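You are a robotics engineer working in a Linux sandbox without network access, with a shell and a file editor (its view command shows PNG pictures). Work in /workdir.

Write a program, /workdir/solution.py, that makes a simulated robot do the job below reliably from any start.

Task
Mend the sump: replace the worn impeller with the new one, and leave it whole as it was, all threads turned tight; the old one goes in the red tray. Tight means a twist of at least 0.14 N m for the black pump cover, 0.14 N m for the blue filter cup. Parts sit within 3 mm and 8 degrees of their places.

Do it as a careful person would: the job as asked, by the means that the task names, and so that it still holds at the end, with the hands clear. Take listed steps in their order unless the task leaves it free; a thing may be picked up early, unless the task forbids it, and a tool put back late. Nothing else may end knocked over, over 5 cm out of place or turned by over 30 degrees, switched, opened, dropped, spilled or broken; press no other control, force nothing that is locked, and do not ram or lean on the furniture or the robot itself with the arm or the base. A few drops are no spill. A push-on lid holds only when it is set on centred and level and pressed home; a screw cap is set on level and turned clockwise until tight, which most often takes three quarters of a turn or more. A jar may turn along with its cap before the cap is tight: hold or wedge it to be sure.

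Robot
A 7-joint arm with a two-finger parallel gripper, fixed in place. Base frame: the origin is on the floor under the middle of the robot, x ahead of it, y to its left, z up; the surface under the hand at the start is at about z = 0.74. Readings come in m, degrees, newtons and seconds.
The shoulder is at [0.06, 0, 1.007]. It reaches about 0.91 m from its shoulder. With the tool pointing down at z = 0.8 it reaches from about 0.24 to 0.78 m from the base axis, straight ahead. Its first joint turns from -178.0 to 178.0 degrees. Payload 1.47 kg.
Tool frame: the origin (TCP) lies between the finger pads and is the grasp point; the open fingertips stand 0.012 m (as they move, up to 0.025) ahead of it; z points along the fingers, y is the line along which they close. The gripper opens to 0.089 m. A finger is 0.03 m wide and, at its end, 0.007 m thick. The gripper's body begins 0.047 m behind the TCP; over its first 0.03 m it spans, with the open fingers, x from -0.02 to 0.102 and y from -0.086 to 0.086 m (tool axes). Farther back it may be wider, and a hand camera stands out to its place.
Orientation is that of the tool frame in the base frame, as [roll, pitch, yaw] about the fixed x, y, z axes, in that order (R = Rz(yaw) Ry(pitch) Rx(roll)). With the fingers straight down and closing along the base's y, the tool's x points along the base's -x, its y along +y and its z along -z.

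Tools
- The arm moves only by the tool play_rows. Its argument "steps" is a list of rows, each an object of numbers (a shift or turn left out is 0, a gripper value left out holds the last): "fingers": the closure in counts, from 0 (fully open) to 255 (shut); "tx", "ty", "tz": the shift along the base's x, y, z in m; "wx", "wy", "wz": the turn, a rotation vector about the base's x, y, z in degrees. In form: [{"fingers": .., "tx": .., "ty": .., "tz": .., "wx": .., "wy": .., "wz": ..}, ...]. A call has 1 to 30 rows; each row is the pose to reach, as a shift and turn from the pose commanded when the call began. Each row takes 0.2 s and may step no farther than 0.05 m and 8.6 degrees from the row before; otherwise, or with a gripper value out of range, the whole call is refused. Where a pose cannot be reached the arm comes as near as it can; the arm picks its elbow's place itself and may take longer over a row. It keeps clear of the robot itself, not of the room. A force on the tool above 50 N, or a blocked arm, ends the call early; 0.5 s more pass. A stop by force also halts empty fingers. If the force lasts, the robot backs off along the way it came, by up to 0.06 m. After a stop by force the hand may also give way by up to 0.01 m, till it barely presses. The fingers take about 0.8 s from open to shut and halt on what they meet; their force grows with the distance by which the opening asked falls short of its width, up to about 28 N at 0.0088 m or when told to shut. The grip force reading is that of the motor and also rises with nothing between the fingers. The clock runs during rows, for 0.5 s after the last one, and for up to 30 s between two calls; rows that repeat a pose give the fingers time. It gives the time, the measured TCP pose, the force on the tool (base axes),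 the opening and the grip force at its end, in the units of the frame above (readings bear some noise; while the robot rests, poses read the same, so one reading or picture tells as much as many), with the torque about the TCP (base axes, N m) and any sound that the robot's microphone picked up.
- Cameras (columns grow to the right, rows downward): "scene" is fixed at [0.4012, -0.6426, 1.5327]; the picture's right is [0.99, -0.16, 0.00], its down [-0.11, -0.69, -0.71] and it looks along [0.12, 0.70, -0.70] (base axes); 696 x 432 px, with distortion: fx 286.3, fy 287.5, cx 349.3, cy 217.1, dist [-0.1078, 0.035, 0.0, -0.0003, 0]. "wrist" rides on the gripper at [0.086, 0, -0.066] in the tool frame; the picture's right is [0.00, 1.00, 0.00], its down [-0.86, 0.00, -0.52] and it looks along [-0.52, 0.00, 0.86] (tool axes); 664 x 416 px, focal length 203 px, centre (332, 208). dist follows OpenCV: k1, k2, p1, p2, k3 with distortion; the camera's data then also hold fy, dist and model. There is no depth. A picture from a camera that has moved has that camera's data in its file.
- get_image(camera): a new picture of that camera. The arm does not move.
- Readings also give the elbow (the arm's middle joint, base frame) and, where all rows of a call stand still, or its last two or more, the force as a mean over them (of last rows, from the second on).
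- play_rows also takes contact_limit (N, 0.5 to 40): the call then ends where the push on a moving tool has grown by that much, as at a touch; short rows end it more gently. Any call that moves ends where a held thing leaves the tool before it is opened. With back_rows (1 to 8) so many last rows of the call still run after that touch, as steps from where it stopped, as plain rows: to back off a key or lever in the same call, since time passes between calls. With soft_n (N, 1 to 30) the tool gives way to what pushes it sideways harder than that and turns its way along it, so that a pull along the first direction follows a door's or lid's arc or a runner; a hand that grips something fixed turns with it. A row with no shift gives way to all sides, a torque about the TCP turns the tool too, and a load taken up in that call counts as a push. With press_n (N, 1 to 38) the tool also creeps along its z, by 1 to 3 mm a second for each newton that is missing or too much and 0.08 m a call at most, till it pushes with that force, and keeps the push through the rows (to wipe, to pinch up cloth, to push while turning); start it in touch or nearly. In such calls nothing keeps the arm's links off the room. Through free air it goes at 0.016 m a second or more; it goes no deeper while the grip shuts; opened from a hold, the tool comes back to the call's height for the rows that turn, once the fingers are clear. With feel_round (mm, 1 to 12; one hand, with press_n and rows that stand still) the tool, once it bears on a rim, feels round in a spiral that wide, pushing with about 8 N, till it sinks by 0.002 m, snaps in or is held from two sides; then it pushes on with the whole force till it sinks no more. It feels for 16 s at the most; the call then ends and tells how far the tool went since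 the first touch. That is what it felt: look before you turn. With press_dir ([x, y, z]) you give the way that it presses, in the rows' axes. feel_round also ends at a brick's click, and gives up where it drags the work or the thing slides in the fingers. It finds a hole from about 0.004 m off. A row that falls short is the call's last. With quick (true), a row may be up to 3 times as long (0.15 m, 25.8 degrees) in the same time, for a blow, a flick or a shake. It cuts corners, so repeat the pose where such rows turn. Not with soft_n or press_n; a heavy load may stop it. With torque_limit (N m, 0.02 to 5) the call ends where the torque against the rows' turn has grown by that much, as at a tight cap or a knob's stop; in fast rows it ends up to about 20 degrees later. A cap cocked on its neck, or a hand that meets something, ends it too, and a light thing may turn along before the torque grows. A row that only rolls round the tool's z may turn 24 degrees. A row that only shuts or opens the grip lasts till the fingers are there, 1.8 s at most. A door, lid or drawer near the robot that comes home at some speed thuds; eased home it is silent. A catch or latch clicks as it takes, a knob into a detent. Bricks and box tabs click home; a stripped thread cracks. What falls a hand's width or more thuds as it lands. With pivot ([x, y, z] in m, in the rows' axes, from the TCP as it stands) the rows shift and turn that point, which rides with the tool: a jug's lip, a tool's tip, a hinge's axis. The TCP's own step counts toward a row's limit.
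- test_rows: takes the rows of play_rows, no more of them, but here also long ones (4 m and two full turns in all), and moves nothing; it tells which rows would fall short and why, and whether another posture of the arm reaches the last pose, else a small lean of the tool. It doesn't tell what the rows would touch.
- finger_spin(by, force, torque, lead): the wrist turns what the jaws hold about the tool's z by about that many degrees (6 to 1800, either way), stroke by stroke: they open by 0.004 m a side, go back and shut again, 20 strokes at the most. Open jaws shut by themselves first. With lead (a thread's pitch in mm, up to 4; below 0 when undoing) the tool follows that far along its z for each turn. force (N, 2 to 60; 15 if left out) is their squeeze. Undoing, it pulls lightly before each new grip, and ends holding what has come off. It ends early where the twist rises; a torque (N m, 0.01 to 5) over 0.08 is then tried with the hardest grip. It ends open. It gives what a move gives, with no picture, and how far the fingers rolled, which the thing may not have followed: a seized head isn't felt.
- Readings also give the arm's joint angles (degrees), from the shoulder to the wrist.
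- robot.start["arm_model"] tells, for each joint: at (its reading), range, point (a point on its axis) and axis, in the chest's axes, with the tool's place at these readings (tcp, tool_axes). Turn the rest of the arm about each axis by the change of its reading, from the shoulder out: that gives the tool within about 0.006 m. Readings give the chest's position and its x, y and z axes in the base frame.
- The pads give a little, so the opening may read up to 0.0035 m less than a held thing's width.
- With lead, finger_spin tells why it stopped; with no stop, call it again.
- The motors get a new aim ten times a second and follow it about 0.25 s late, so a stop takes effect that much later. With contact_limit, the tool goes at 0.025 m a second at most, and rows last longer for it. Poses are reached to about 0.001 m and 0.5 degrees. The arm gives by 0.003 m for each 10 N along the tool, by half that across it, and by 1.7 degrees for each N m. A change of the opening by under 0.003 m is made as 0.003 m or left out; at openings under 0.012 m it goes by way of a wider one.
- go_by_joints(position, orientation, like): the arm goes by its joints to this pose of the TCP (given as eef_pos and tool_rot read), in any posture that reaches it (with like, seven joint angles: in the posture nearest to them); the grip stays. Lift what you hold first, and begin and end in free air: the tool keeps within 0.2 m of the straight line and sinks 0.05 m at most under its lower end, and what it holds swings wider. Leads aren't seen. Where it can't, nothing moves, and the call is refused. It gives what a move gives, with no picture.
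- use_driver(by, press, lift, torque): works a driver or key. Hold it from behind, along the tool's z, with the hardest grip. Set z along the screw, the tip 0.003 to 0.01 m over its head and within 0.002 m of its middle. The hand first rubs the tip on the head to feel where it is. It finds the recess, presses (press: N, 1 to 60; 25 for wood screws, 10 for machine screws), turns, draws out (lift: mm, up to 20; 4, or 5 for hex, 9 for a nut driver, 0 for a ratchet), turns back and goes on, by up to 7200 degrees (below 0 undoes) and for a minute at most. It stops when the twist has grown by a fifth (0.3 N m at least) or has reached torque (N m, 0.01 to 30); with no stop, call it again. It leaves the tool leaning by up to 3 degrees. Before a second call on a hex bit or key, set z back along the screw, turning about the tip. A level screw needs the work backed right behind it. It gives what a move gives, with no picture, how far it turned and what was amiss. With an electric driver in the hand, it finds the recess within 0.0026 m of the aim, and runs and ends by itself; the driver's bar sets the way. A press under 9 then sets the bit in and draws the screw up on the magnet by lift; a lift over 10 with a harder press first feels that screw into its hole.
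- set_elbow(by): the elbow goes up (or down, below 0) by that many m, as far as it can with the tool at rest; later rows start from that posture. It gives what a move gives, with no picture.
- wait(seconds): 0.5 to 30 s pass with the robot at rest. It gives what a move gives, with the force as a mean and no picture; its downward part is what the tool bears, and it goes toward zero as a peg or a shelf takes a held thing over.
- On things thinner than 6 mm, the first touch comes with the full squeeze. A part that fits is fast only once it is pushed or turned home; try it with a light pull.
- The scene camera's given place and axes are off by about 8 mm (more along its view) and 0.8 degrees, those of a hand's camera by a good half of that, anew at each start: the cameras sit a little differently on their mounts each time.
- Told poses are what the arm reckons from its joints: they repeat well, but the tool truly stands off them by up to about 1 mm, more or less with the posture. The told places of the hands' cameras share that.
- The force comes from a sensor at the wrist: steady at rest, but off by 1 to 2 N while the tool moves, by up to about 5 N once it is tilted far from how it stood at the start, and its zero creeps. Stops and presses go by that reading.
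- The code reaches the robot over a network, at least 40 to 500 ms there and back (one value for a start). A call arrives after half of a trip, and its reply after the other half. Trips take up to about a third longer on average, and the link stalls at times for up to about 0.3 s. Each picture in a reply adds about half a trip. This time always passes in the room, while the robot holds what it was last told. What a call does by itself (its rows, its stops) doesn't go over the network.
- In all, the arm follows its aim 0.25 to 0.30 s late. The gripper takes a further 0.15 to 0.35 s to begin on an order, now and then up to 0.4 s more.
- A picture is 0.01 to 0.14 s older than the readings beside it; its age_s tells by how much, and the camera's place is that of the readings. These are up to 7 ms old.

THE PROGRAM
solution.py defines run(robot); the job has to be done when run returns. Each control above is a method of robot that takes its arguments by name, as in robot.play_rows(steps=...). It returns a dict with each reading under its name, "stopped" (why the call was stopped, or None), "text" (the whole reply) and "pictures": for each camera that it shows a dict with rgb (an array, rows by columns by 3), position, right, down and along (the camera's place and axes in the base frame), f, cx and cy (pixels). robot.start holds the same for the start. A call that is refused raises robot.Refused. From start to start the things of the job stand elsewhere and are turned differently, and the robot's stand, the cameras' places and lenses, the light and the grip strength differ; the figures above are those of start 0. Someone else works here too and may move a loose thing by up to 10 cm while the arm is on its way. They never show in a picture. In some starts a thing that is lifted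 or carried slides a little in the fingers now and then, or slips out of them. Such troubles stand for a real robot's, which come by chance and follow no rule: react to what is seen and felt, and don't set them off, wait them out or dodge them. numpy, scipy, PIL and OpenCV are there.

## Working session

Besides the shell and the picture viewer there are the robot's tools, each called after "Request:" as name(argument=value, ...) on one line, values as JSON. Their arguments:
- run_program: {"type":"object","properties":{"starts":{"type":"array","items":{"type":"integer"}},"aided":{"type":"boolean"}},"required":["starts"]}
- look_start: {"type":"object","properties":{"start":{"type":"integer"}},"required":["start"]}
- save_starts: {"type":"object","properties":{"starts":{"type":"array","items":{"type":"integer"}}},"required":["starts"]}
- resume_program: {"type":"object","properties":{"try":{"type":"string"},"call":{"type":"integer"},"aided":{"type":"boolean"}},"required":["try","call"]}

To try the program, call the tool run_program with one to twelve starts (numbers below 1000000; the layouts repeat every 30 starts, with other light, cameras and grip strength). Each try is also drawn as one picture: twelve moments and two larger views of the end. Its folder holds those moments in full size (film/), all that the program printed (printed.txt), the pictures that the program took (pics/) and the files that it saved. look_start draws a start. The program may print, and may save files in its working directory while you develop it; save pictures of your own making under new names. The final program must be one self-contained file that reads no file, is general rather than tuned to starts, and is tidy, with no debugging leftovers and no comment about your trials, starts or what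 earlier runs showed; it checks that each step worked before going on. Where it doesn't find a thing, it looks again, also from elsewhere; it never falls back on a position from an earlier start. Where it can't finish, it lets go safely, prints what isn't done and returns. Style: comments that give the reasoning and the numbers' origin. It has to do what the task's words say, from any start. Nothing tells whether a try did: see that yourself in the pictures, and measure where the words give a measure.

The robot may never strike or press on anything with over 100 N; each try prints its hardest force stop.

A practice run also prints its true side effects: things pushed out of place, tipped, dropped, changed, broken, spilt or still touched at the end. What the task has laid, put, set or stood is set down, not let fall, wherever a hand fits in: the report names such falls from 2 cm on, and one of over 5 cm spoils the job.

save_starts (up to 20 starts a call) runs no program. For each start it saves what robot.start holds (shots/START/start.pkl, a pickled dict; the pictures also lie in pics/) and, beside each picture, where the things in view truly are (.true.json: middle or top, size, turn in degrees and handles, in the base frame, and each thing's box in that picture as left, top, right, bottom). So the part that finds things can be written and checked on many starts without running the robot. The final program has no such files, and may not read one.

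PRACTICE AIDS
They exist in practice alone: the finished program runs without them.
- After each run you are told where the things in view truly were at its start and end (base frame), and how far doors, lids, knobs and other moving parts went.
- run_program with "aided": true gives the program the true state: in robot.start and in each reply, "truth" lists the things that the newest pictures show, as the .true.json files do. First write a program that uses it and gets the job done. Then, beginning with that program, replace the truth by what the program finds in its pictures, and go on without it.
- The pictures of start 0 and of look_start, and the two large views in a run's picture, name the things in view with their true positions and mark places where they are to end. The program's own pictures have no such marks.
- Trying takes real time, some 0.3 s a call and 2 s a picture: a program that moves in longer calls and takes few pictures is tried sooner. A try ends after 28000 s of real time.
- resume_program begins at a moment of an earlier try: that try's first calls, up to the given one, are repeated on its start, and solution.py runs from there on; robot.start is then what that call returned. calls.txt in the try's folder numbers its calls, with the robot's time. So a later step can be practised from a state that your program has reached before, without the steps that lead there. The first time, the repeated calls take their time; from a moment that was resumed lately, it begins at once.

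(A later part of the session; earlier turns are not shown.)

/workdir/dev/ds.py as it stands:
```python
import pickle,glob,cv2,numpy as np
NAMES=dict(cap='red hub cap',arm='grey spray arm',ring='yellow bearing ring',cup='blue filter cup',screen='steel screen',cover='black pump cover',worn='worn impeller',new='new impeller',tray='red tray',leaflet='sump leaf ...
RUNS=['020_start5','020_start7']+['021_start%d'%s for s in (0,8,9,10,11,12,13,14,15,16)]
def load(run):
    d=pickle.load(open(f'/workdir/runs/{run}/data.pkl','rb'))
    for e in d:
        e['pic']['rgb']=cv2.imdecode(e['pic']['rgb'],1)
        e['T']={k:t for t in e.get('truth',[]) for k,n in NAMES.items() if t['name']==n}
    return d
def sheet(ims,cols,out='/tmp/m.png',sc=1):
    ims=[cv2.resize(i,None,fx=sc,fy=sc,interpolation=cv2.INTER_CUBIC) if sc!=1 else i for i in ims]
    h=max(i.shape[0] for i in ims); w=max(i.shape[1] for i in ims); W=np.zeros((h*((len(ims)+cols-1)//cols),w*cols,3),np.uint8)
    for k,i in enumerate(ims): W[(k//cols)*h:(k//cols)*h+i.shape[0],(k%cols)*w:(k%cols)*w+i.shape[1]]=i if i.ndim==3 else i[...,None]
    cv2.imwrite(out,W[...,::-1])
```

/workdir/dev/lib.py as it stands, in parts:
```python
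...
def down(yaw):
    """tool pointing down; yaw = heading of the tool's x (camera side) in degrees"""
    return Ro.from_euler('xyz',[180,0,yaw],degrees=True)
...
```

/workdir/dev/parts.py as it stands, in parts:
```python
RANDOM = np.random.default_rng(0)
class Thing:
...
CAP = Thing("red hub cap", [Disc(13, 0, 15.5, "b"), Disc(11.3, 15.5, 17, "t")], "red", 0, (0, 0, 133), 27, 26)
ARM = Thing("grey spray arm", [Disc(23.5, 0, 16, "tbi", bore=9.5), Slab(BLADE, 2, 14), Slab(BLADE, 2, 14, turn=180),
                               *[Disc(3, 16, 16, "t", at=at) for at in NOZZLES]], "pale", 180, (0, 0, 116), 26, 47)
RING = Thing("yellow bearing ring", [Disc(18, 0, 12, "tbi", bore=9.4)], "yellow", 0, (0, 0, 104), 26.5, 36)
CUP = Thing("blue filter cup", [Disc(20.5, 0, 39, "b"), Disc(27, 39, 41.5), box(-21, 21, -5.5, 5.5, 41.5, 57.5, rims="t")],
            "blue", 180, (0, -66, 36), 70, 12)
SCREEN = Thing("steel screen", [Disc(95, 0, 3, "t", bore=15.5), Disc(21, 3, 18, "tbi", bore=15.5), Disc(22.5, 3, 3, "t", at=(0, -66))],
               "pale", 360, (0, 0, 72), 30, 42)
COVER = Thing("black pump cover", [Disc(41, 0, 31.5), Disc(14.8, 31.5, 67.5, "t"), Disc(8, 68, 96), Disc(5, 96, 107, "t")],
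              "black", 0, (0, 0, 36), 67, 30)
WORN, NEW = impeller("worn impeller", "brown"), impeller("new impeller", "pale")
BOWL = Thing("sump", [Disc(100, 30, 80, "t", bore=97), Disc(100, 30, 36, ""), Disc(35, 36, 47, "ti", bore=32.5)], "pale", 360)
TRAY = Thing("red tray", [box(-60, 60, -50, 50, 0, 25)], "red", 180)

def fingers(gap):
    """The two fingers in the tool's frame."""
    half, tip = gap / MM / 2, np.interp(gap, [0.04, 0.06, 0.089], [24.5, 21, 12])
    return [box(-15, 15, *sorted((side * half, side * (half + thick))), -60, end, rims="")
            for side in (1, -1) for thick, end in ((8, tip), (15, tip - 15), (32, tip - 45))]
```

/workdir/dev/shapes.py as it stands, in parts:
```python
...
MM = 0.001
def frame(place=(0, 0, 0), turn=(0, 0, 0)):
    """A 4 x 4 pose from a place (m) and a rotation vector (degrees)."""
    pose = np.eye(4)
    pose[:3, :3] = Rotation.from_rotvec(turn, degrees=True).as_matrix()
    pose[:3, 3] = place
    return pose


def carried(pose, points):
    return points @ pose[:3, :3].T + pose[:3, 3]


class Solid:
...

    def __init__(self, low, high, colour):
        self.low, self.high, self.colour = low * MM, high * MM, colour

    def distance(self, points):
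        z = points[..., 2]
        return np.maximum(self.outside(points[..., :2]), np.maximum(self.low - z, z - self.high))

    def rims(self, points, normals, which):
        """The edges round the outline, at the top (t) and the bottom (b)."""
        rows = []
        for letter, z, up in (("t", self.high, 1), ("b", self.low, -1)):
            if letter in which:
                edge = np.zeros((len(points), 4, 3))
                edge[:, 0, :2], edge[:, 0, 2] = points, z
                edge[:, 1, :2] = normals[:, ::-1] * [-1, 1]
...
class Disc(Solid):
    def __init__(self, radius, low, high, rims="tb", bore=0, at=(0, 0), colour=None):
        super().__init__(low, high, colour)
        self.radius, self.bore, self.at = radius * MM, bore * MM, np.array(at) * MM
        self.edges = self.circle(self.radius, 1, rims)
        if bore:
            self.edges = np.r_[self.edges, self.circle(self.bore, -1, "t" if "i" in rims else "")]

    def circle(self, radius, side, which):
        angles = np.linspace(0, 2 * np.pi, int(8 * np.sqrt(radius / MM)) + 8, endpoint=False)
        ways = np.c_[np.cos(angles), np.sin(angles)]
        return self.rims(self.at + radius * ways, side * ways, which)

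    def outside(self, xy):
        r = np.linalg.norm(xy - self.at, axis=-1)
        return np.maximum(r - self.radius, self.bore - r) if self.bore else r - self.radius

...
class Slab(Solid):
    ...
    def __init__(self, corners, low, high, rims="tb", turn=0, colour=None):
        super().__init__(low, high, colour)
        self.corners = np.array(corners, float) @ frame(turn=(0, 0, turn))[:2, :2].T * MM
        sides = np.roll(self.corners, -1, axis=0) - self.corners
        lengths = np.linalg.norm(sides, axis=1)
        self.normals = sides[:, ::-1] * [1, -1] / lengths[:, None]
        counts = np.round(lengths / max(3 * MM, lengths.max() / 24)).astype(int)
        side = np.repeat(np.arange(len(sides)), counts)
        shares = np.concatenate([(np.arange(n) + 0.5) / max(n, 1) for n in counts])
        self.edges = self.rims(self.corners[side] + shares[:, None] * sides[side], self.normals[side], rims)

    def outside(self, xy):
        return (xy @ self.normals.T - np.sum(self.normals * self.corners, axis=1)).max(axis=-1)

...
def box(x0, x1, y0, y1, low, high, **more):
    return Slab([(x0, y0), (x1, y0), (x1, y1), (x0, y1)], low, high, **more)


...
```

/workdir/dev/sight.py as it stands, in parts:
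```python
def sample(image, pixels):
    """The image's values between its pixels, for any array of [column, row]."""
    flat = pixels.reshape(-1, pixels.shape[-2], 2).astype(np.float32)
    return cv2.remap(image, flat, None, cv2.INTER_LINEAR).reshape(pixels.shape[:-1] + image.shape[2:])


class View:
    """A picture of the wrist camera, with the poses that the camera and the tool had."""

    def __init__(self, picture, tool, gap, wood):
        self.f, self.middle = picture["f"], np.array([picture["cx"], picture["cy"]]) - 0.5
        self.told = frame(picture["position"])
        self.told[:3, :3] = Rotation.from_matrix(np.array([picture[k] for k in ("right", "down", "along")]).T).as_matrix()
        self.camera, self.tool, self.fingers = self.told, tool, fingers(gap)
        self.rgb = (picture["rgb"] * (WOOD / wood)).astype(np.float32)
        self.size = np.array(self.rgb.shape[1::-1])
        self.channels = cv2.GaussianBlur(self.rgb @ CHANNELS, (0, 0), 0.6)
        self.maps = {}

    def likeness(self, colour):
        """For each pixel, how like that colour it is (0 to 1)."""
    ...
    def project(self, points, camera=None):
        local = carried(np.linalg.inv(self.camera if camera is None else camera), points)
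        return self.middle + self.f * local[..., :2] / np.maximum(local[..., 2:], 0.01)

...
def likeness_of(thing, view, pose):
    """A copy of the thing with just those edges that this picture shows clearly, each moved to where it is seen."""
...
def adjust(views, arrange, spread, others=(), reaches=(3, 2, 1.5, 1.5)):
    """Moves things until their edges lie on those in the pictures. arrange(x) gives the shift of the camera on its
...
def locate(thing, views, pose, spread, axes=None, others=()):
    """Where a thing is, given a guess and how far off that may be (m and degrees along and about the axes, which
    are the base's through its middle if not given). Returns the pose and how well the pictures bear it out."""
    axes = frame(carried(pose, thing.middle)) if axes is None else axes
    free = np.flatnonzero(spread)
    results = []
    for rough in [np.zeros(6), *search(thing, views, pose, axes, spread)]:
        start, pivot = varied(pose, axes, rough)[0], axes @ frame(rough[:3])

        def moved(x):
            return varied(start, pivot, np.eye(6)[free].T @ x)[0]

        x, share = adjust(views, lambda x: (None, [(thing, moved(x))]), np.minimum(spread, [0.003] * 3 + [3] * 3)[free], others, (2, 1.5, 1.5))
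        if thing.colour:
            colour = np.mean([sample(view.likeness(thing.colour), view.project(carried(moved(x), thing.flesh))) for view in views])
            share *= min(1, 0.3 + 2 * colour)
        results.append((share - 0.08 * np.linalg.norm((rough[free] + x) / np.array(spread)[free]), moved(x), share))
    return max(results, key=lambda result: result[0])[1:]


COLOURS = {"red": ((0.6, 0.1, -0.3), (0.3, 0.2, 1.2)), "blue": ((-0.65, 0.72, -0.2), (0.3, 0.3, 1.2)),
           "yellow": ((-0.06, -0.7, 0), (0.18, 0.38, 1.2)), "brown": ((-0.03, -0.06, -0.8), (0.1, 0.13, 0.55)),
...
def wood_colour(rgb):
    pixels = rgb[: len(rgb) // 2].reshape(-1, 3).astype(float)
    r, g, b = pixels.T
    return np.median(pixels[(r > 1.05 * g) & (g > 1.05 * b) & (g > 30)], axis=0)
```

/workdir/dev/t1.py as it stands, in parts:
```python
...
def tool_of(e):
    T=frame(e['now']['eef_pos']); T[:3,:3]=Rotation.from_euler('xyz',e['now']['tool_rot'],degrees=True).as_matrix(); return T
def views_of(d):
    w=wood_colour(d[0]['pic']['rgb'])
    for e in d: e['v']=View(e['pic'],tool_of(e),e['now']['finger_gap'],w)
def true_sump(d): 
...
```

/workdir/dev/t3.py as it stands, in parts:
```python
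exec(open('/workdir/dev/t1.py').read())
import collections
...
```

```bash
cd /workdir; python3 - <<'E'
s=open('dev/shapes.py').read()
s=s.replace('''    def distance(self, points):
        z = points[..., 2]
        return np.maximum(self.outside(points[..., :2]), np.maximum(self.low - z, z - self.high))
''','''    def distance(self, points):
        z = points[..., 2]
        return np.maximum(self.outside(points[..., :2]), np.maximum(self.low - z, z - self.high))

    def lattice(self, pitch):
        """Points that fill the solid, about `pitch` apart."""
        xy = np.stack(np.meshgrid(*[np.linspace(a, b, int((b - a) / pitch) + 2) for a, b in self.extent.T]), -1).reshape(-1, 2)
        xy = xy[self.outside(xy) < 0.5 * MM]
        levels = np.linspace(self.low, self.high, int((self.high - self.low) / pitch) + 2)
        return np.c_[np.tile(xy, (len(levels), 1)), np.repeat(levels, len(xy))]
''')
s=s.replace('''        self.edges = self.circle(self.radius, 1, rims)
''','''        self.extent = self.at + [[-self.radius], [self.radius]]
        self.edges = self.circle(self.radius, 1, rims)
''').replace('''        sides = np.roll(''','''        self.extent = np.array([self.corners.min(axis=0), self.corners.max(axis=0)])
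        sides = np.roll(''')
s=s.replace("def __init__(self, low, high, colour):\n        self.low, self.high, self.colour = low * MM, high * MM, colour","def __init__(self, low, high):\n        self.low, self.high = low * MM, high * MM").replace(", colour=None):","):").replace("(low, high, colour)","(low, high)")
open('dev/shapes.py','w').write(s)
s=open('dev/parts.py').read()
a=s.index("        cloud ="); b=s.index("    def distance")
s=s[:a]+"        self.flesh = RANDOM.permutation(np.concatenate([solid.lattice(3 * MM) for solid in solids]))\n\n"+s[b:]
s=s.replace('''TRAY = Thing("red tray", [box(-60, 60, -50, 50, 0, 25)], "red", 180)''','''TRAY = Thing("red tray", [box(-60, 60, -50, 50, 0, 4, rims="b"), *[box(-x, x, y - 3, y, 4, 25, rims="t", turn=turn)
                          for x, y, turn in ((60, 50, 0), (50, 60, 90), (60, 50, 180), (50, 60, 270))]], "red", 180)''')
s=s.replace('Disc(100, 30, 36, "")','Disc(100, 0, 36, "")')
s=s.replace('''    return [box(-15, 15, *sorted((side * half, side * (half + thick))), -60, end, rims="")
            for side in (1, -1) for thick, end in ((8, tip), (15, tip - 15), (32, tip - 45))]''','''    return [box(-15, 15, *sorted((side * half, side * (half + thick))), -47, end, rims="")
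            for side in (1, -1) for thick, end in ((8, tip), (15, tip - 16), (32, tip - 45))]''')
open('dev/parts.py','w').write(s)
s=open('dev/sight.py').read()
s=s.replace("view.project(carried(moved(x), thing.flesh))","view.project(carried(moved(x), thing.flesh[:300]))")
s=s.replace('''    def __init__(self, picture, tool, gap, wood):
        self.f, self.middle = picture["f"], np.array([picture["cx"], picture["cy"]]) - 0.5
        self.told = frame(picture["position"])
        self.told[:3, :3] = Rotation.from_matrix(np.array([picture[k] for k in ("right", "down", "along")]).T).as_matrix()
        self.camera, self.tool, self.fingers = self.told, tool, fingers(gap)
''','''    def __init__(self, picture, mount, gap, wood):
        self.f, self.middle = picture["f"], np.array([picture["cx"], picture["cy"]]) - 0.5
        self.camera = self.told = camera_pose(picture)
        self.tool, self.fingers = self.told @ np.linalg.inv(mount), fingers(gap)
''').replace('''class View:''','''def camera_pose(picture):
    pose = frame(picture["position"])
    pose[:3, :3] = Rotation.from_matrix(np.array([picture[axis] for axis in ("right", "down", "along")]).T).as_matrix()
    return pose


class View:''')
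s=s.replace('''COLOURS = {''','''COLOURS = {"wood": ((0, 0, -0.1), (0.13, 0.2, 1.0)),
           ''')
s=s.replace("    free = np.flatnonzero(spread)\n","    spread = np.array(spread, float) * [1, 1, 1, 1, 1, thing.period > 0 or spread[3] > 45]\n    free = np.flatnonzero(spread)\n")
open('dev/sight.py','w').write(s)
s=open('dev/t1.py').read()
s=s.replace("View(e['pic'],tool_of(e),","View(e['pic'],np.linalg.inv(tool_of(d[0]))@camera_pose(d[0]['pic']),")
open('dev/t1.py','w').write(s)
E
cat > dev/motion.py <<'E'


SHOULDER = np.array([0.06, 0.0, 1.007])
WIDEST = 0.0889
UP = np.array([0, 0, 1.0, 0, 0, 0])


class Trouble(Exception):
    """A step went wrong; it may be tried again."""


class Slipped(Trouble):
    """What the fingers held has left them."""


def bearing(place):
    return np.degrees(np.arctan2(place[1] - SHOULDER[1], place[0] - SHOULDER[0]))


def heading(pose):
    return np.degrees(np.arctan2(pose[1, 0], pose[0, 0]))


def tilt(pose):
    return np.degrees(np.arccos(np.clip(pose[2, 2], -1, 1)))


def nearest(angle, to, period=360):
    return angle + period * round((to - angle) / period)


def pose_of(stance):
    """A stance is [x, y, z, yaw, lean about x, lean about y]: the tool points down with its x along the yaw, and is
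    then leant. The yaw is not wrapped, so that it also tells how far the last joint is wound."""
    return frame(stance[:3], (*stance[4:], 0)) @ frame(turn=(0, 0, stance[3])) @ frame(turn=(180, 0, 0))


def stance_of(pose, near=None):
    axis = np.array([pose[1, 2], -pose[0, 2], 0])
    lean = axis / (np.linalg.norm(axis) + 1e-12) * (180 - tilt(pose))
    yaw = heading(frame(turn=-lean) @ pose)
    return np.r_[pose[:3, 3], nearest(yaw, bearing(pose[:3, 3]) if near is None else near), lean[:2]]


def reachable(stance):
    """The wrist's middle lies 0.247 m behind the TCP and 0.076 m to the side, and gets 0.649 m from the shoulder
    at the most (from the arm's model). The last joint stands at the bearing less the yaw, and turns by 175 degrees."""
    along = pose_of(stance)[:3, 2]
    flange = stance[:3] - 0.247 * along - SHOULDER
    stretch = np.hypot(flange @ along, np.linalg.norm(np.cross(flange, along)) - 0.076)
    return 0.14 < stretch < 0.643 and abs(stance[3] - bearing(stance)) < 155


def closure(gap):
    return int(round(255 * (1 - np.clip(gap / WIDEST, 0, 1))))


def line(start, goal, step, turn):
    """The stances from start to goal, at most `step` m and `turn` degrees apart."""
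    way = goal - start
    count = max(np.linalg.norm(way[:3]) / step, (abs(way[3]) + np.linalg.norm(way[4:])) / turn, 1)
    return np.linspace(start, goal, int(np.ceil(count - 1e-6)) + 1)


class Arm:
    """Rows count from the pose last commanded, so this class keeps track of that pose."""

    def __init__(self, robot):
        self.robot, self.sounds = robot, []
        self.adopt(robot.start)

    def adopt(self, reply):
        self.now = reply
        pose = frame(reply["eef_pos"])
        pose[:3, :3] = Rotation.from_euler("xyz", reply["tool_rot"], degrees=True).as_matrix()
        self.stance = stance_of(pose, bearing(pose[:3, 3]) - reply["joint angles"][6])

    def play(self, rows, **options):
        """Returns why the rows ended early, or None."""
        self.now = self.robot.play_rows(steps=rows, **options)
        self.sounds += [text for text in self.now["text"].splitlines() if "heard" in text]
        why = self.now["stopped"] or ("out of reach" if "out of reach" in self.now["text"] else None)
        if why or "press_n" in options:
            before = self.stance
            self.adopt(self.now)
            if why and "row's line" in why:
                self.stance[[0, 1, 3, 4, 5]] = before[[0, 1, 3, 4, 5]]
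        if why and "left the tool" in why:
            raise Slipped(why)
        return why

    def follow(self, stances, gap=None, **options):
        """One row for each stance, in calls of 20 rows (that is less than half a turn), and one more to come to rest."""
        for first in range(0, len(stances), 20):
            batch = [*stances[first:first + 20], *([stances[-1]] if first + 20 >= len(stances) else [])]
            rows = []
            for stance in batch:
                turn = Rotation.from_matrix(pose_of(stance)[:3, :3] @ pose_of(self.stance)[:3, :3].T).as_rotvec(degrees=True)
                rows.append(dict(zip(("tx", "ty", "tz", "wx", "wy", "wz"), np.r_[stance[:3] - self.stance[:3], turn].tolist())))
                if gap is not None:
                    rows[-1]["fingers"] = closure(gap)
            why = self.play(rows, **options)
            if why:
                return why
            self.stance = np.array(batch[-1])
        return None

    def move(self, goal, step=0.03, turn=8, **options):
        return self.follow(line(self.stance, goal, step, turn)[1:], **options)

    def lower(self, z, force=4):
        """Straight down to z, or until the hand meets something. Tells whether it did."""
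        return self.move(self.stance + UP * (z - self.stance[2]), step=0.01, contact_limit=force) is not None

    def fingers(self, gap):
        self.play([{"fingers": closure(gap)}])

    @property
    def gap(self):
        return self.now["finger_gap"]
E
cat > dev/job.py <<'E'


BENCH = 0.74
CELL, CORNER, CELLS = 0.004, np.array([-0.1, -1.1]), (330, 550)
CLEAR = 0.015
SURE = 0.33
TIPS = 0.0245
PITCH = 0.004
TIGHT = 0.24
STACK = [CAP, ARM, RING, CUP, SCREEN, COVER]
THREADED = (CUP, COVER)
NEAR, MOVED, ANYWHERE = [0.015, 0.015, 0, 0, 0, 10], [0.13, 0.13, 0, 0, 0, 180], [0.35, 0.8, 0, 0, 0, 0]
SURVEY = [(0.42, -0.2, 1.15, -170), (0.42, 0.2, 1.15, -110), (0.38, -0.4, 1.12, -110), (0.55, 0, 1.12, -20)]
ROUND_THE_SUMP = [(0.01, 0, 0.22, -70), (0.04, 0, 0.28, -135), (0.06, 0.03, 0.23, 10), (0.08, -0.04, 0.29, 100), (0.01, 0, 0.2, 115)]


def hand_points(gap):
    """Points on the hand in the tool's frame: those of the fingers, and those of the body, the camera and the wrist."""
    body = [box(-20, 102, -45, 45, -100, -47), box(-20, 20, -86, 86, -77, -47), Disc(50, -260, -90)]
    return (np.concatenate([solid.lattice(9 * MM) for solid in fingers(gap)]),
            np.concatenate([solid.lattice(22 * MM) for solid in body]))


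def cells(points):
    index = np.clip(np.round((points[..., :2] - CORNER) / CELL).astype(int), 0, np.array(CELLS) - 1)
    return index[..., 0], index[..., 1]


def grown(grid, by):
    size = 2 * int(round(by / CELL)) + 1
    return cv2.dilate(grid.astype(np.float32), cv2.getStructuringElement(cv2.MORPH_ELLIPSE, (size, size)))


def distances(taken):
    return cv2.distanceTransform((~taken).astype(np.uint8), cv2.DIST_L2, 5) * CELL


class Job:
    def __init__(self, robot):
        self.robot, self.arm = robot, Arm(robot)
        self.mount = np.linalg.inv(pose_of(self.arm.stance)) @ camera_pose(robot.start["pictures"]["wrist"])
        self.mount_error, self.wood, self.bench = np.eye(4), None, BENCH
        self.places, self.seats, self.fallen = {}, {}, set()
        self.held = self.in_hand = self.held_look = None
        self.unknown = np.zeros(CELLS, bool)

    # Seeing

    def look(self):
        picture = self.robot.get_image(camera="wrist")["pictures"]["wrist"]
        if self.wood is None:
            self.wood = wood_colour(picture["rgb"])
        view = View(picture, self.mount, self.arm.gap, self.wood)
        view.camera = view.told @ self.mount_error
        self.arm.stance = stance_of(view.tool, self.arm.stance[3])
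        return view

    def locate(self, thing, views, guess, spread):
        """Notes where the thing is, if the pictures show it near the guess, and tells whether they do."""
        spread = [*spread[:5], min(spread[5], thing.period / 2)]
        pose, share = locate(thing, views, guess, spread, others=self.places.items())
        if share > SURE:
            self.places[thing] = pose
        return share > SURE

    def survey(self):
        views = []

        def seek(thing, guess, spread):
            for index in range(len(SURVEY)):
                if index == len(views):
                    stance = np.r_[SURVEY[index], 0, 0]
                    self.arm.adopt(self.robot.go_by_joints(position=list(stance[:3]), orientation=[180, 0, stance[3]],
                                                           like=[bearing(stance), 0, 0, 90, 0, 90, bearing(stance) - stance[3]]))
                    self.arm.move(stance, gap=WIDEST)
                    views.append(self.look())
                views[index].camera = views[index].told @ self.mount_error
                if self.locate(thing, [views[index]], guess, spread):
                    return self.places[thing]
            raise Trouble(f"the {thing.name} is nowhere to be seen")

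        cup = seek(CUP, frame([0.6, 0, BENCH + CUP.seat[2, 3]]), ANYWHERE)
        seek(ARM, frame([*cup[:2, 3], BENCH + ARM.seat[2, 3]]), [0.09, 0.09, 0, 0, 0, 90])
        close = self.measure_sump()
        self.rise(self.bench + 0.3)
        for thing in (TRAY, NEW):
            seek(thing, frame([0.6, 0, self.bench]), [*ANYWHERE[:5], 90 * (thing is TRAY)])
        ground = np.stack([*np.meshgrid(*[CORNER[k] + CELL * np.arange(CELLS[k]) for k in (0, 1)], indexing="ij"), np.full(CELLS, self.bench)], -1)
        bare = np.max([sample(view.likeness("wood"), view.project(ground)) for view in views + close], axis=0) > 0.4
        known = self.heights(0.03) > self.bench
        self.unknown = cv2.morphologyEx((~bare & ~known).astype(np.uint8), cv2.MORPH_OPEN, np.ones((5, 5))) > 0

    def measure_sump(self):
        centre, views = self.places[ARM][:3, 3], []
        for back, aside, height, yaw in ROUND_THE_SUMP:
            place = carried(frame([*centre[:2], BENCH], (0, 0, bearing(centre))), np.array([-back, aside, height]))
            self.arm.move(np.r_[place, bearing(centre) + yaw, 0, 0])
            views.append(self.look())
        self.calibrate(views)
        self.bench = self.touch_cap() - CAP.height - CAP.seat[2, 3]
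        self.calibrate(views)
        if not self.locate(CUP, views, frame([*self.places[CUP][:2, 3], self.bench + CUP.seat[2, 3]]), [0.025, 0.025, 0, 0, 0, 90]):
            raise Trouble("the filter cup is not where it seemed to be")
        way = self.places[CUP][:2, 3] - self.places[BOWL][:2, 3]
        self.places[BOWL] = frame(self.places[BOWL][:3, 3], (0, 0, np.degrees(np.arctan2(way[1], way[0])) + 90))
        for thing in (*STACK, WORN, NEW):
            yaw = heading(self.places[thing]) - heading(self.places[BOWL]) if thing in (ARM, CUP) else 0
            self.seats[thing] = self.places[BOWL] @ thing.seat @ frame(turn=(0, 0, nearest(yaw, 0, 180)))
        self.places.update({thing: self.seats[thing] for thing in (*STACK, WORN)})
        return views

    def calibrate(self, views):
        arm = frame([0, 0, self.bench + ARM.seat[2, 3] - self.places[ARM][2, 3]]) @ self.places[ARM]
        slopes, shifts = [], []
        for view in views:
            view.camera = view.told
            pose, share = locate(ARM, [view], arm, [0.025, 0.025, 0.025, 0, 0, 5])
            if share > SURE:
                slopes.append(np.c_[-view.told[:3, :3], np.eye(3)[:, :2]])
                shifts.append(pose[:3, 3] - arm[:3, 3])
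                yaw = heading(pose)
        if len(slopes) < 3:
            raise Trouble("the sump does not show clearly enough")
        rough = np.linalg.lstsq(np.concatenate(slopes), np.concatenate(shifts), rcond=None)[0]

        def arrange(x):
            sump = frame([*(arm[:2, 3] + rough[3:] + x[6:8]), self.bench], (0, 0, yaw + x[8]))
            return frame(rough[:3] + x[:3], x[3:6]), [(BOWL, sump), (ARM, sump @ ARM.seat), (CAP, sump @ CAP.seat)]

        screen = [(SCREEN, arrange(np.zeros(9))[1][0][1] @ SCREEN.seat)]
        x, share = adjust(views, arrange, [0.005] * 3 + [1] * 3 + [0.005] * 2 + [2], screen, (3, 3, 2, 1.5, 1.5))
        if share < SURE:
            raise Trouble("the pictures of the sump do not agree")
        self.mount_error, things = arrange(x)
        self.places.update(things)

    def find(self, thing):
        """Looks for a thing from above the place where it was last."""
        guess = self.places[thing]
        for height, turn in ((0.16, 0), (0.26, 80), (0.26, -80)):
            view = self.look_over(guess[:3, 3], max(self.bench + height, guess[2, 3] + thing.height + 0.06), turn)
            standing = frame([*guess[:2, 3], self.bench], (0, 0, heading(guess)))
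            if self.locate(thing, [view], guess, NEAR) or self.locate(thing, [view], standing, MOVED):
                return self.places[thing]
            if thing in self.fallen and self.locate(thing, [view], self.seats[thing], NEAR):
                return self.places[thing]
        raise Trouble(f"the {thing.name} is not to be found")

    def look_over(self, place, z, turn=0):
        stance = np.r_[place[:2], z, bearing(place) + np.clip(-70 + turn, -150, 150), 0, 0]
        for _ in range(40):
            if not reachable(stance + UP * 0.02):
                stance[:2] += 0.03 * ([0.45, 0] - stance[:2])
        self.travel(stance)
        return self.look()

    # Moving among the things

    def heights(self, margin, but=None):
        """A map of how high the known things stand, each widened by the margin."""
        tops = np.full(CELLS, self.bench)
        for thing, pose in self.places.items():
            if thing is not but:
                points = carried(pose, thing.flesh)
                np.maximum.at(tops, cells(points), points[:, 2])
        return grown(tops, margin) if margin else tops

    def rise(self, z):
        if z > self.arm.stance[2] + MM:
            self.arm.move(self.arm.stance + UP * (z - self.arm.stance[2]), step=0.02)

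    def travel(self, goal, gap=None):
        """Goes to the goal, or as near above it as is clear of everything, and no higher on the way than it must."""
        points = np.concatenate([*hand_points(self.arm.gap), *hand_points(gap or self.arm.gap)[:1]])
        if self.held:
            points = np.r_[points, carried(self.in_hand, np.r_[self.held.flesh[:1500], [[0, 0, 0]]])]
        tops = self.heights(CLEAR)
        path = line(self.arm.stance, goal, 0.01, 4)
        for stance in path:
            swept = carried(pose_of(stance), points)
            stance[2] += max(0, np.max(tops[cells(swept)] - swept[:, 2]) + CLEAR)
        index = np.arange(len(path))
        path[:, 2] = np.max(path[:, 2] - 0.015 * np.abs(index[:, None] - index), axis=1)
        self.rise(path[0, 2])
        rows = path[(len(path) - 1) % 2::2]
        why = self.arm.follow(rows, gap=gap)
        if why and np.linalg.norm(self.arm.stance[:3] - rows[-1, :3]) > 0.005:
            raise Trouble(f"the way was not free ({why})")
        if self.held and self.arm.gap < self.held.width - 0.005:
            raise Slipped("the fingers have shut")

    def crowding(self, stance, gap, tops):
        """How far the hand would come into the room that it should leave round things (m)."""
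        tips, body = (carried(pose_of(stance), points) for points in hand_points(gap))
        return (max(0, np.max(tops[0][cells(tips)] - tips[:, 2])) + max(0, np.max(tops[1][cells(body)] - body[:, 2]) + 0.005)
                + 0.01 * np.mean(tops[2][cells(body)]))

    def room(self, but=None):
        return self.heights(0.004, but), self.heights(CLEAR, but), grown(self.unknown, 0.02)

    def free_spot(self, thing, near):
        """The pose on bare bench nearest to `near` that leaves room for the hand round the thing."""
        tops = self.heights(0, but=thing)
        taken, tall = distances((tops > self.bench) | self.unknown), distances((tops > self.bench + 0.05) | self.unknown)
        spots = np.stack(np.meshgrid(np.arange(0.3, 0.7, 0.01), np.arange(-0.7, 0.7, 0.01)), -1).reshape(-1, 2)
        turned = frame(turn=(0, 0, heading(self.seats[thing])))
        outline = carried(turned, thing.edges[:, 0])[:, :2]
        reach = np.linalg.norm(spots - SHOULDER[:2], axis=1)
        lack = (np.maximum(0, 0.06 - taken[cells(spots[:, None] + outline)].min(axis=1)) + np.maximum(0, 0.125 - tall[cells(spots)])
                + np.maximum(0, np.abs(reach - 0.46) - 0.14))
        best = np.argmin(20 * lack + np.linalg.norm(spots - near[:2], axis=1))
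        if lack[best] > 0.04:
            raise Trouble(f"there is no room on the bench for the {thing.name}")
        return frame([*spots[best], self.bench]) @ turned

    # Taking hold and letting go

    def plan_grip(self, thing):
        pose, gap, room, options = self.places[thing], thing.width + 0.018, self.room(but=thing), []
        for lean in range(0, 45, 4):
            for turn in range(-180, 180, min(thing.period, 180) // (1 + 3 * (thing.period == 60)) or 15):
                hold = thing.hold + 0.015 * np.sin(np.radians(lean)) + TIPS * (np.cos(np.radians(lean)) - 1)
                stance = stance_of(pose @ frame([0, 0, hold], (0, 0, turn)) @ frame(turn=(0, -lean, 0)) @ frame(turn=(180, 0, 0)))
                if reachable(stance + UP * 0.05):
                    wound = abs(stance[3] - bearing(stance) + 40)
                    options.append((self.crowding(stance, gap, room) + 2e-4 * lean + 2e-6 * abs(turn) + 1e-5 * max(0, wound - 90), lean, turn, stance))
            if options and lean == 0:
                break
        if not options or min(option[0] for option in options) > 0.02:
            raise Trouble(f"the hand cannot get at the {thing.name}")
        return min(options, key=lambda option: option[0])[-1]

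    def grip(self, thing):
        self.find(thing)
        stance = self.plan_grip(thing)
        hold = np.linalg.inv(self.places[thing]) @ pose_of(stance)
        top = carried(self.places[thing], thing.flesh)[:, 2].max()
        self.travel(stance + UP * max(0.03, top + TIPS + CLEAR - stance[2]), gap=thing.width + 0.018)
        if not self.locate(thing, [self.look()], self.places[thing], [0.006, 0.006, 0, 0, 0, 4]):
            raise Trouble(f"the {thing.name} has moved")
        stance = stance_of(self.places[thing] @ hold, stance[3])
        self.arm.move(stance + UP * (self.arm.stance[2] - stance[2]))
        self.arm.lower(stance[2])
        if self.arm.stance[2] > stance[2] + 0.002:
            raise Trouble(f"the fingers met something on their way to the {thing.name}")
        self.arm.fingers(0)
        view = self.look()
        if abs(self.arm.gap - thing.width) > 0.004 or not self.locate(thing, [view], self.places[thing], [0.004, 0.004, 0, 0, 0, 4]):
            self.arm.fingers(thing.width + 0.018)
            raise Trouble(f"the fingers did not get the {thing.name}")
        pose = self.places.pop(thing)
        self.fallen.discard(thing)
        self.held, self.in_hand, self.held_look = thing, np.linalg.inv(view.tool) @ pose, likeness_of(thing, view, pose)

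    def held_pose(self):
        return pose_of(self.arm.stance) @ self.in_hand

    def check_hold(self):
        """Looks how the held thing sits in the fingers now. Tells whether that could be seen."""
        view = self.look()
        spread = [0.01, 0.001, 0.012, 1.5, 8, 10]
        pose, share = locate(self.held_look, [view], view.tool @ self.in_hand, spread, view.tool @ frame([0, 0, 0.018]))
        if share > SURE:
            self.in_hand = np.linalg.inv(view.tool) @ pose
        return share > SURE

    def let_go(self, pose=None):
        thing, self.held = self.held, None
        self.places[thing] = self.held_pose() if pose is None else pose
        self.arm.fingers(thing.width + 0.018)

    def stance_for(self, pose, exact=False):
        """The stance that gives the held thing this pose, or one that looks the same."""
        room, options = self.room(), []
        for turn in range(-180, 180, 180 if exact else self.held.period or 15):
            stance = stance_of(pose @ frame(turn=(0, 0, turn + 180 * (self.held.period == 360))) @ np.linalg.inv(self.in_hand))
            if reachable(stance):
                options.append((self.crowding(stance, self.held.width + 0.018, room) + 1e-5 * abs(turn), stance))
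        if not options:
            raise Trouble(f"the arm cannot bring the {self.held.name} there")
        return min(options, key=lambda option: option[0])[1]

    def set_down(self, z):
        """Lowers the held thing until what is under it, at about this height, bears it, and lets go."""
        lowest = carried(self.held_pose(), self.held.flesh)[:, 2].min()
        if not self.arm.lower(self.arm.stance[2] - (lowest - z) - 0.012, force=3):
            raise Trouble(f"nothing bears the {self.held.name}")
        self.let_go(frame([*self.held_pose()[:2, 3], z], (0, 0, heading(self.held_pose()))))

    def park(self):
        thing = self.held
        spot = self.free_spot(thing, self.held_pose()[:3, 3])
        self.travel(self.stance_for(spot) + UP * 0.025)
        self.set_down(self.bench)
        self.find(thing)

    def on_seat(self, thing):
        return np.linalg.norm(self.places[thing][:2, 3] - self.seats[thing][:2, 3]) < 0.004

    def pick(self, thing):
        """Takes a thing, standing upright, with the fingers pointing straight down."""
        for _ in range(4):
            self.grip(thing)
            if thing in THREADED and np.linalg.norm(self.held_pose()[:2, 3] - self.seats[thing][:2, 3]) < 0.004:
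                self.unscrew()
            if np.linalg.norm(self.arm.stance[4:]) < 3:
                return
            self.park()
        raise Trouble(f"the {thing.name} will not stand upright")

    # Threads

    def wind(self, degrees, step=8, **options):
        """Turns the held thing anticlockwise (clockwise if below 0) along its thread, taking a new grip half a turn back
        whenever the wrist nears its limit. Returns how far it turned."""
        way, turned = np.sign(degrees), 0
        while way * (degrees - turned) > 0.1:
            start = self.arm.stance
            free = 135 - way * (start[3] - bearing(start))
            if free < min(30, abs(degrees - turned)):
                self.regrip(-180 * way)
                continue
            stroke = way * min(abs(degrees - turned), free)
            why = self.arm.move(start + [0, 0, PITCH * stroke / 360, stroke, 0, 0], turn=step, **options)
            turned += self.arm.stance[3] - start[3]
            if why:
                break
        return turned

    def regrip(self, turn):
        start = self.arm.stance
        self.arm.fingers(self.held.width + 0.014)
        self.arm.move(start + UP * 0.022)
        self.arm.move(self.arm.stance + [0, 0, 0, turn, 0, 0])
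        self.arm.lower(start[2])
        if self.arm.stance[2] > start[2] + 0.002:
            raise Slipped("the fingers met something on their way to a new grip")
        self.arm.fingers(0)
        self.in_hand = frame(turn=(0, 0, turn)) @ self.in_hand
        if abs(self.arm.gap - self.held.width) > 0.004:
            raise Slipped("the new grip missed")

    def comes_free(self):
        """Pulls by 5 mm: a part that is free comes along, one on its thread holds the yielding arm back."""
        start, z = self.arm.stance, self.arm.now["eef_pos"][2]
        self.arm.move(start + UP * 0.005)
        if self.arm.now["eef_pos"][2] - z > 0.003:
            return True
        self.arm.move(start)
        return False

    def unscrew(self):
        for degrees in (372, 60, 120, 240):
            if self.comes_free():
                break
            self.wind(degrees)
        else:
            self.let_go()
            raise Trouble("the thread does not come undone")
        if abs(self.in_hand[0, 0]) < 0.5:
            raise Trouble("x")

    def tighten(self, thing):
        self.grip(thing)
        if self.arm.stance[3] + 180 < bearing(self.arm.stance) + 135:
            self.regrip(180)
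        self.arm.move(self.arm.stance - UP * 0.002)
        turned = self.wind(-310, torque_limit=0.3)
        twist = 0
        while twist < TIGHT and turned > -720:
            step = self.wind(-40, step=2, torque_limit=0.18)
            turned += step
            for _ in range(30 if step > -39.5 or abs(self.arm.now["moment"][2]) > 0.12 else 0):
                self.arm.move(self.arm.stance - [0, 0, 0, 0.5, 0, 0])
                turned, twist = turned - 0.5, self.arm.now["moment"][2]
                if twist >= TIGHT:
                    break
        self.let_go(frame([*self.seats[thing][:3, 3]], (0, 0, heading(self.held_pose()))))
        print(f"{thing.name}: turned by {-turned:.0f} degrees to {twist:.2f} N m")
        if twist < TIGHT or turned > -270:
            raise Trouble(f"the {thing.name} did not draw up on its thread")

    # The steps of the job

    def take_off(self, thing):
        self.pick(thing)
        self.park()

    def discard(self, thing):
        self.find(TRAY)
        self.pick(thing)
        for _ in range(3):
            tray = self.places[TRAY]
            for lean in range(0, 50, 3):
                stance = np.r_[tray[:3, 3], bearing(tray[:3, 3]), frame(turn=(0, 0, bearing(tray[:3, 3])))[:2, :2] @ [0, -lean]]
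                stance[:3] += tray[:3, 3] + [0, 0, 0.055] - carried(pose_of(stance) @ self.in_hand, thing.middle)
                if reachable(stance + UP * 0.02):
                    break
            self.travel(stance)
            view = self.look()
            if not self.locate(TRAY, [view], tray, MOVED):
                self.find(TRAY)
            elif np.linalg.norm(self.places[TRAY][:2, 3] - tray[:2, 3]) < 0.005:
                break
        self.set_down(self.bench + 0.004)
        self.find(TRAY)
        self.find(thing)
        if np.abs(carried(np.linalg.inv(self.places[TRAY]), self.places[thing][:3, 3])[:2]).max() > 0.035:
            raise Trouble(f"the {thing.name} is not in the tray")

    def sinks_to(self, z):
        """Lowers the held thing until its foot is at z, feeling round for the hole wherever it comes to bear on a rim."""
        slack = 0.0015 if self.held in THREADED else 0.004
        left = np.inf
        for _ in range(4):
            self.arm.lower(self.arm.stance[2] - (self.held_pose()[2, 3] - z) - 0.003)
            before, left = left, self.held_pose()[2, 3] - z
            if left < slack or left > before - 0.0015:
                break
            self.arm.play([{"tz": 0.0}] * 5, press_n=8, feel_round=3)
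        return left < 0.004

    def put_on(self, thing):
        seat = frame([0, 0, PITCH * (thing in THREADED)]) @ self.seats[thing]
        self.pick(thing)
        first = self.stance_for(seat)
        seat = seat @ frame(turn=(0, 0, nearest(0, heading(pose_of(first) @ self.in_hand) - heading(seat), thing.period or 1)))
        way = np.sign(bearing(first) - first[3]) or 1
        for key in (0, 60, 120, 60, 0) if thing is NEW else (0, 0):
            target = seat @ frame(turn=(0, 0, way * key))
            self.travel(stance_of(target @ np.linalg.inv(self.in_hand)) + UP * 0.02)
            if not self.check_hold():
                break
            stance = stance_of(target @ np.linalg.inv(self.in_hand), self.arm.stance[3])
            self.arm.move(stance + UP * (self.held_pose()[2, 3] - target[2, 3]))
            if self.sinks_to(target[2, 3]):
                self.let_go(target)
                self.check_seat(thing, target)
                if thing in THREADED:
                    self.tighten(thing)
                return
        self.park()
        raise Trouble(f"the {thing.name} did not go on")

    def check_seat(self, thing, seat):
        views = [self.look_over(seat[:3, 3], seat[2, 3] + thing.height + 0.06, turn) for turn in (0, 110)]
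        pose, share = locate(thing, views, seat, [0.004, 0.004, 0.012, 5, 5, 6], others=self.places.items())
        off = np.linalg.inv(seat) @ pose
        if share < SURE or np.linalg.norm(off[:3, 3]) > 0.003 or tilt(off) > 4:
            self.places[thing] = pose
            raise Trouble(f"the {thing.name} does not sit right")

    def touch_cap(self):
        """The height of the hub cap's top, felt with the shut fingertips."""
        cap = self.places[CAP][:3, 3]
        self.travel(np.r_[cap + [0, 0, CAP.height + TIPS + CLEAR], bearing(cap) - 70, 0, 0], gap=0)
        self.arm.fingers(0)
        if not self.arm.lower(cap[2] + CAP.height + TIPS - 0.015):
            raise Trouble("the hub cap is not under the fingers")
        return self.arm.now["eef_pos"][2] - TIPS

    def press_cap(self):
        def snapped():
            return any("snap" in sound for sound in self.arm.sounds)

        self.arm.sounds.clear()
        self.put_on(CAP)
        self.touch_cap()
        start = self.arm.stance
        while not snapped() and np.linalg.norm(self.arm.now["contact_force"]) < 42 and self.arm.stance[2] > start[2] - 0.04:
            if self.arm.move(self.arm.stance - UP * 0.003):
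                break
        self.arm.move(start + UP * 0.02)
        if not snapped() and self.touch_cap() > self.seats[CAP][2, 3] + CAP.height + 0.0005:
            raise Trouble("the hub cap did not snap home")

    def attempt(self, step, *things):
        for tries_left in range(5, -1, -1):
            try:
                self.empty_hand()
                return step(*things)
            except Trouble as trouble:
                if isinstance(trouble, Slipped) and self.held:
                    print(f"The {self.held.name} left the fingers.")
                    self.fallen.add(self.held)
                    self.let_go()
                else:
                    print(f"Trouble: {trouble}.")
                if not tries_left:
                    raise

    def empty_hand(self):
        if self.held:
            self.park()

    def steps(self):
        return [("finding the sump, the tray and the new impeller", self.survey),
                *[(f"taking off the {thing.name}", self.take_off, thing) for thing in STACK],
                ("laying the worn impeller in the red tray", self.discard, WORN),
                *[(f"fitting the {thing.name}", self.put_on, thing) for thing in (NEW, *STACK[:0:-1])],
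                ("fitting the red hub cap and pressing it home", self.press_cap)]

    def stand_clear(self):
        try:
            self.empty_hand()
        except (Trouble, self.robot.Refused):
            if self.held:
                self.arm.lower(self.bench)
                self.let_go()
        self.rise(self.bench + 0.25)


def run(robot):
    job = Job(robot)
    steps = job.steps()
    try:
        while steps:
            job.attempt(*steps[0][1:])
            steps.pop(0)
        print("The sump is mended and whole; the worn impeller lies in the red tray.")
    except (Trouble, robot.Refused) as trouble:
        print(f"Giving up: {trouble}. Not done: " + "; ".join(step[0] for step in steps) + ".")
    job.stand_clear()
E
cat > dev/harness.py <<'E'


# ---------------- dev harness ----------------
import pickle, time, traceback
_NAMES={t.name:t for t in (CAP,ARM,RING,CUP,SCREEN,COVER,WORN,NEW,TRAY)}
_log=open('events.txt','w'); _st=dict(n=0,t=0,truth={},data=[],job=None,drop=None)
def _say(*x): print(f"[{_st['n']} {_st['t']:.0f}]",*x,file=_log); _log.flush()
class _Spy:
    def __init__(s,r): s.r=r; s.start=r.start; s.Refused=r.Refused
    def __getattr__(s,name):
        def call(**kw):
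            rep=getattr(s.r,name)(**kw); _st['n']+=1; _st['t']=rep.get('t',_st['t'])
            for t in rep.get('truth',[]): _st['truth'][t['name']]=t
            if name=='get_image':
                j=_st['job']; pic=dict(rep['pictures']['wrist']); pic['rgb']=cv2.imencode('.png',pic['rgb'])[1]
                _st['data'].append(dict(call=_st['n'],pic=pic,truth=rep.get('truth',[]),gap=j.arm.gap,mount=j.mount,err=j.mount_error,wood=j.wood,bench=j.bench,places={t.name:p for t,p in j.places.items()},held=j.held and j.held.name))
            elif rep['stopped'] or 'heard' in rep['text'] or 'out of reach' in rep['text']:
                _say('   ',{k:v for k,v in kw.items() if k!='steps'},str(rep['stopped'])[:70],[l for l in rep['text'].splitlines() if 'heard' in l or 'out of reach' in l],rep['eef_pos'],rep['contact_force'])
            return rep
        return call
_locate=locate
def locate(thing,views,pose,spread,axes=None,others=()):
    t0=time.time(); p,q=_locate(thing,views,pose,spread,axes,others); T=_st['truth'].get(thing.name); c=carried(p,thing.middle)
    _say('  loc',thing.name.split()[-1],len(views),'sp',spread[0],'q %.2f'%q,c.round(4).tolist(),'yaw %.1f tilt %.1f'%(heading(p),tilt(p)),'d',((c-carried(pose,thing.middle))*1e3).round(1).tolist(),'err %s y %s t %s'%(((c-T['centre'])*1e3).round(1).tolist(),T['yaw'],T['tilt']) if T else '','%.1fs'%(time.time()-t0))
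    return p,q
def _wrap(name):
    f=getattr(Job,name)
    def g(self,*a,**k):
        _say('>',name,*[x.name for x in a if isinstance(x,Thing)])
        try: r=f(self,*a,**k)
        except Trouble as e: _say('!',name,e); raise
        if name in('sinks_to','comes_free','touch_cap','wind','plan_grip'): _say('<',name,np.round(r,4),'left %.4f'%(self.held_pose()[2,3]-a[0]) if name=='sinks_to' else '')
        return r
    setattr(Job,name,g)
for _n in 'survey take_off discard put_on press_cap tighten sinks_to comes_free touch_cap wind plan_grip park check_seat'.split(): _wrap(_n)
_init=Job.__init__
def _i(self,r): _init(self,r); _st['job']=self
Job.__init__=_i
_run=run
def run(robot):
    try: _run(_Spy(robot))
    finally:
        pickle.dump(_st['data'],open('data.pkl','wb')); j=_st['job']; cv2.imwrite('map.png',np.dstack([j.unknown*255,np.clip((j.heights(0)-j.bench)*3000,0,255),j.unknown*0]).astype(np.uint8))
E
cat > dev/build.sh <<'E'
#!/bin/sh
cd /workdir; cat dev/shapes.py > solution.py; for f in parts sight; do printf '\n\n' >> solution.py; cat dev/$f.py >> solution.py; done; cat dev/motion.py dev/job.py >> solution.py
for f in "$@"; do cat dev/$f.py >> solution.py; done
python3 -c "import ast;ast.parse(open('/workdir/solution.py').read())"; wc -l solution.py
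E
chmod +x dev/build.sh; python3 - <<'E'
s=open('/workdir/dev/job.py').read()
s=s.replace('''        if abs(self.in_hand[0, 0]) < 0.5:
            raise Trouble("x")
''','')
s=s.replace("    def stance_for(self, pose, exact=False):","    def stance_for(self, pose):").replace("range(-180, 180, 180 if exact else self.held.period or 15)","range(0, 360, self.held.period or 15)").replace("turn + 180 * (self.held.period == 360)","turn").replace("+ 1e-5 * abs(turn), stance))","+ 1e-5 * min(turn, 360 - turn), stance))")
open('/workdir/dev/job.py','w').write(s)
E
dev/build.sh harness; cd /tmp && python3 -c "
import runpy,time,numpy as np; t=time.time(); g=runpy.run_path('/workdir/solution.py'); print(time.time()-t,[len(g[k].flesh) for k in 'CAP ARM SCREEN BOWL TRAY'.split()],[len(p) for p in g['hand_points'](.05)])
s=np.array([.5,-.2,.8,-170,10,-20]); print(g['stance_of'](g['pose_of'](s)))
p=g['frame'](turn=(0,-30,0))@g['frame'](turn=(180,0,0)); print(p.round(2), g['stance_of'](p))"
```

```text
1078 solution.py
0.5667314529418945 [590, 7180, 10604, 55452, 8568] [590, 393]
[   0.5   -0.2    0.8 -170.    10.   -20. ]
[[ 0.87 -0.    0.5   0.  ]
 [ 0.   -1.   -0.    0.  ]
 [ 0.5   0.   -0.87  0.  ]
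 [ 0.    0.    0.    1.  ]] [ 0.00000000e+00  0.00000000e+00  0.00000000e+00 -1.88012159e-15
 -7.34788079e-15 -3.00000000e+01]
```

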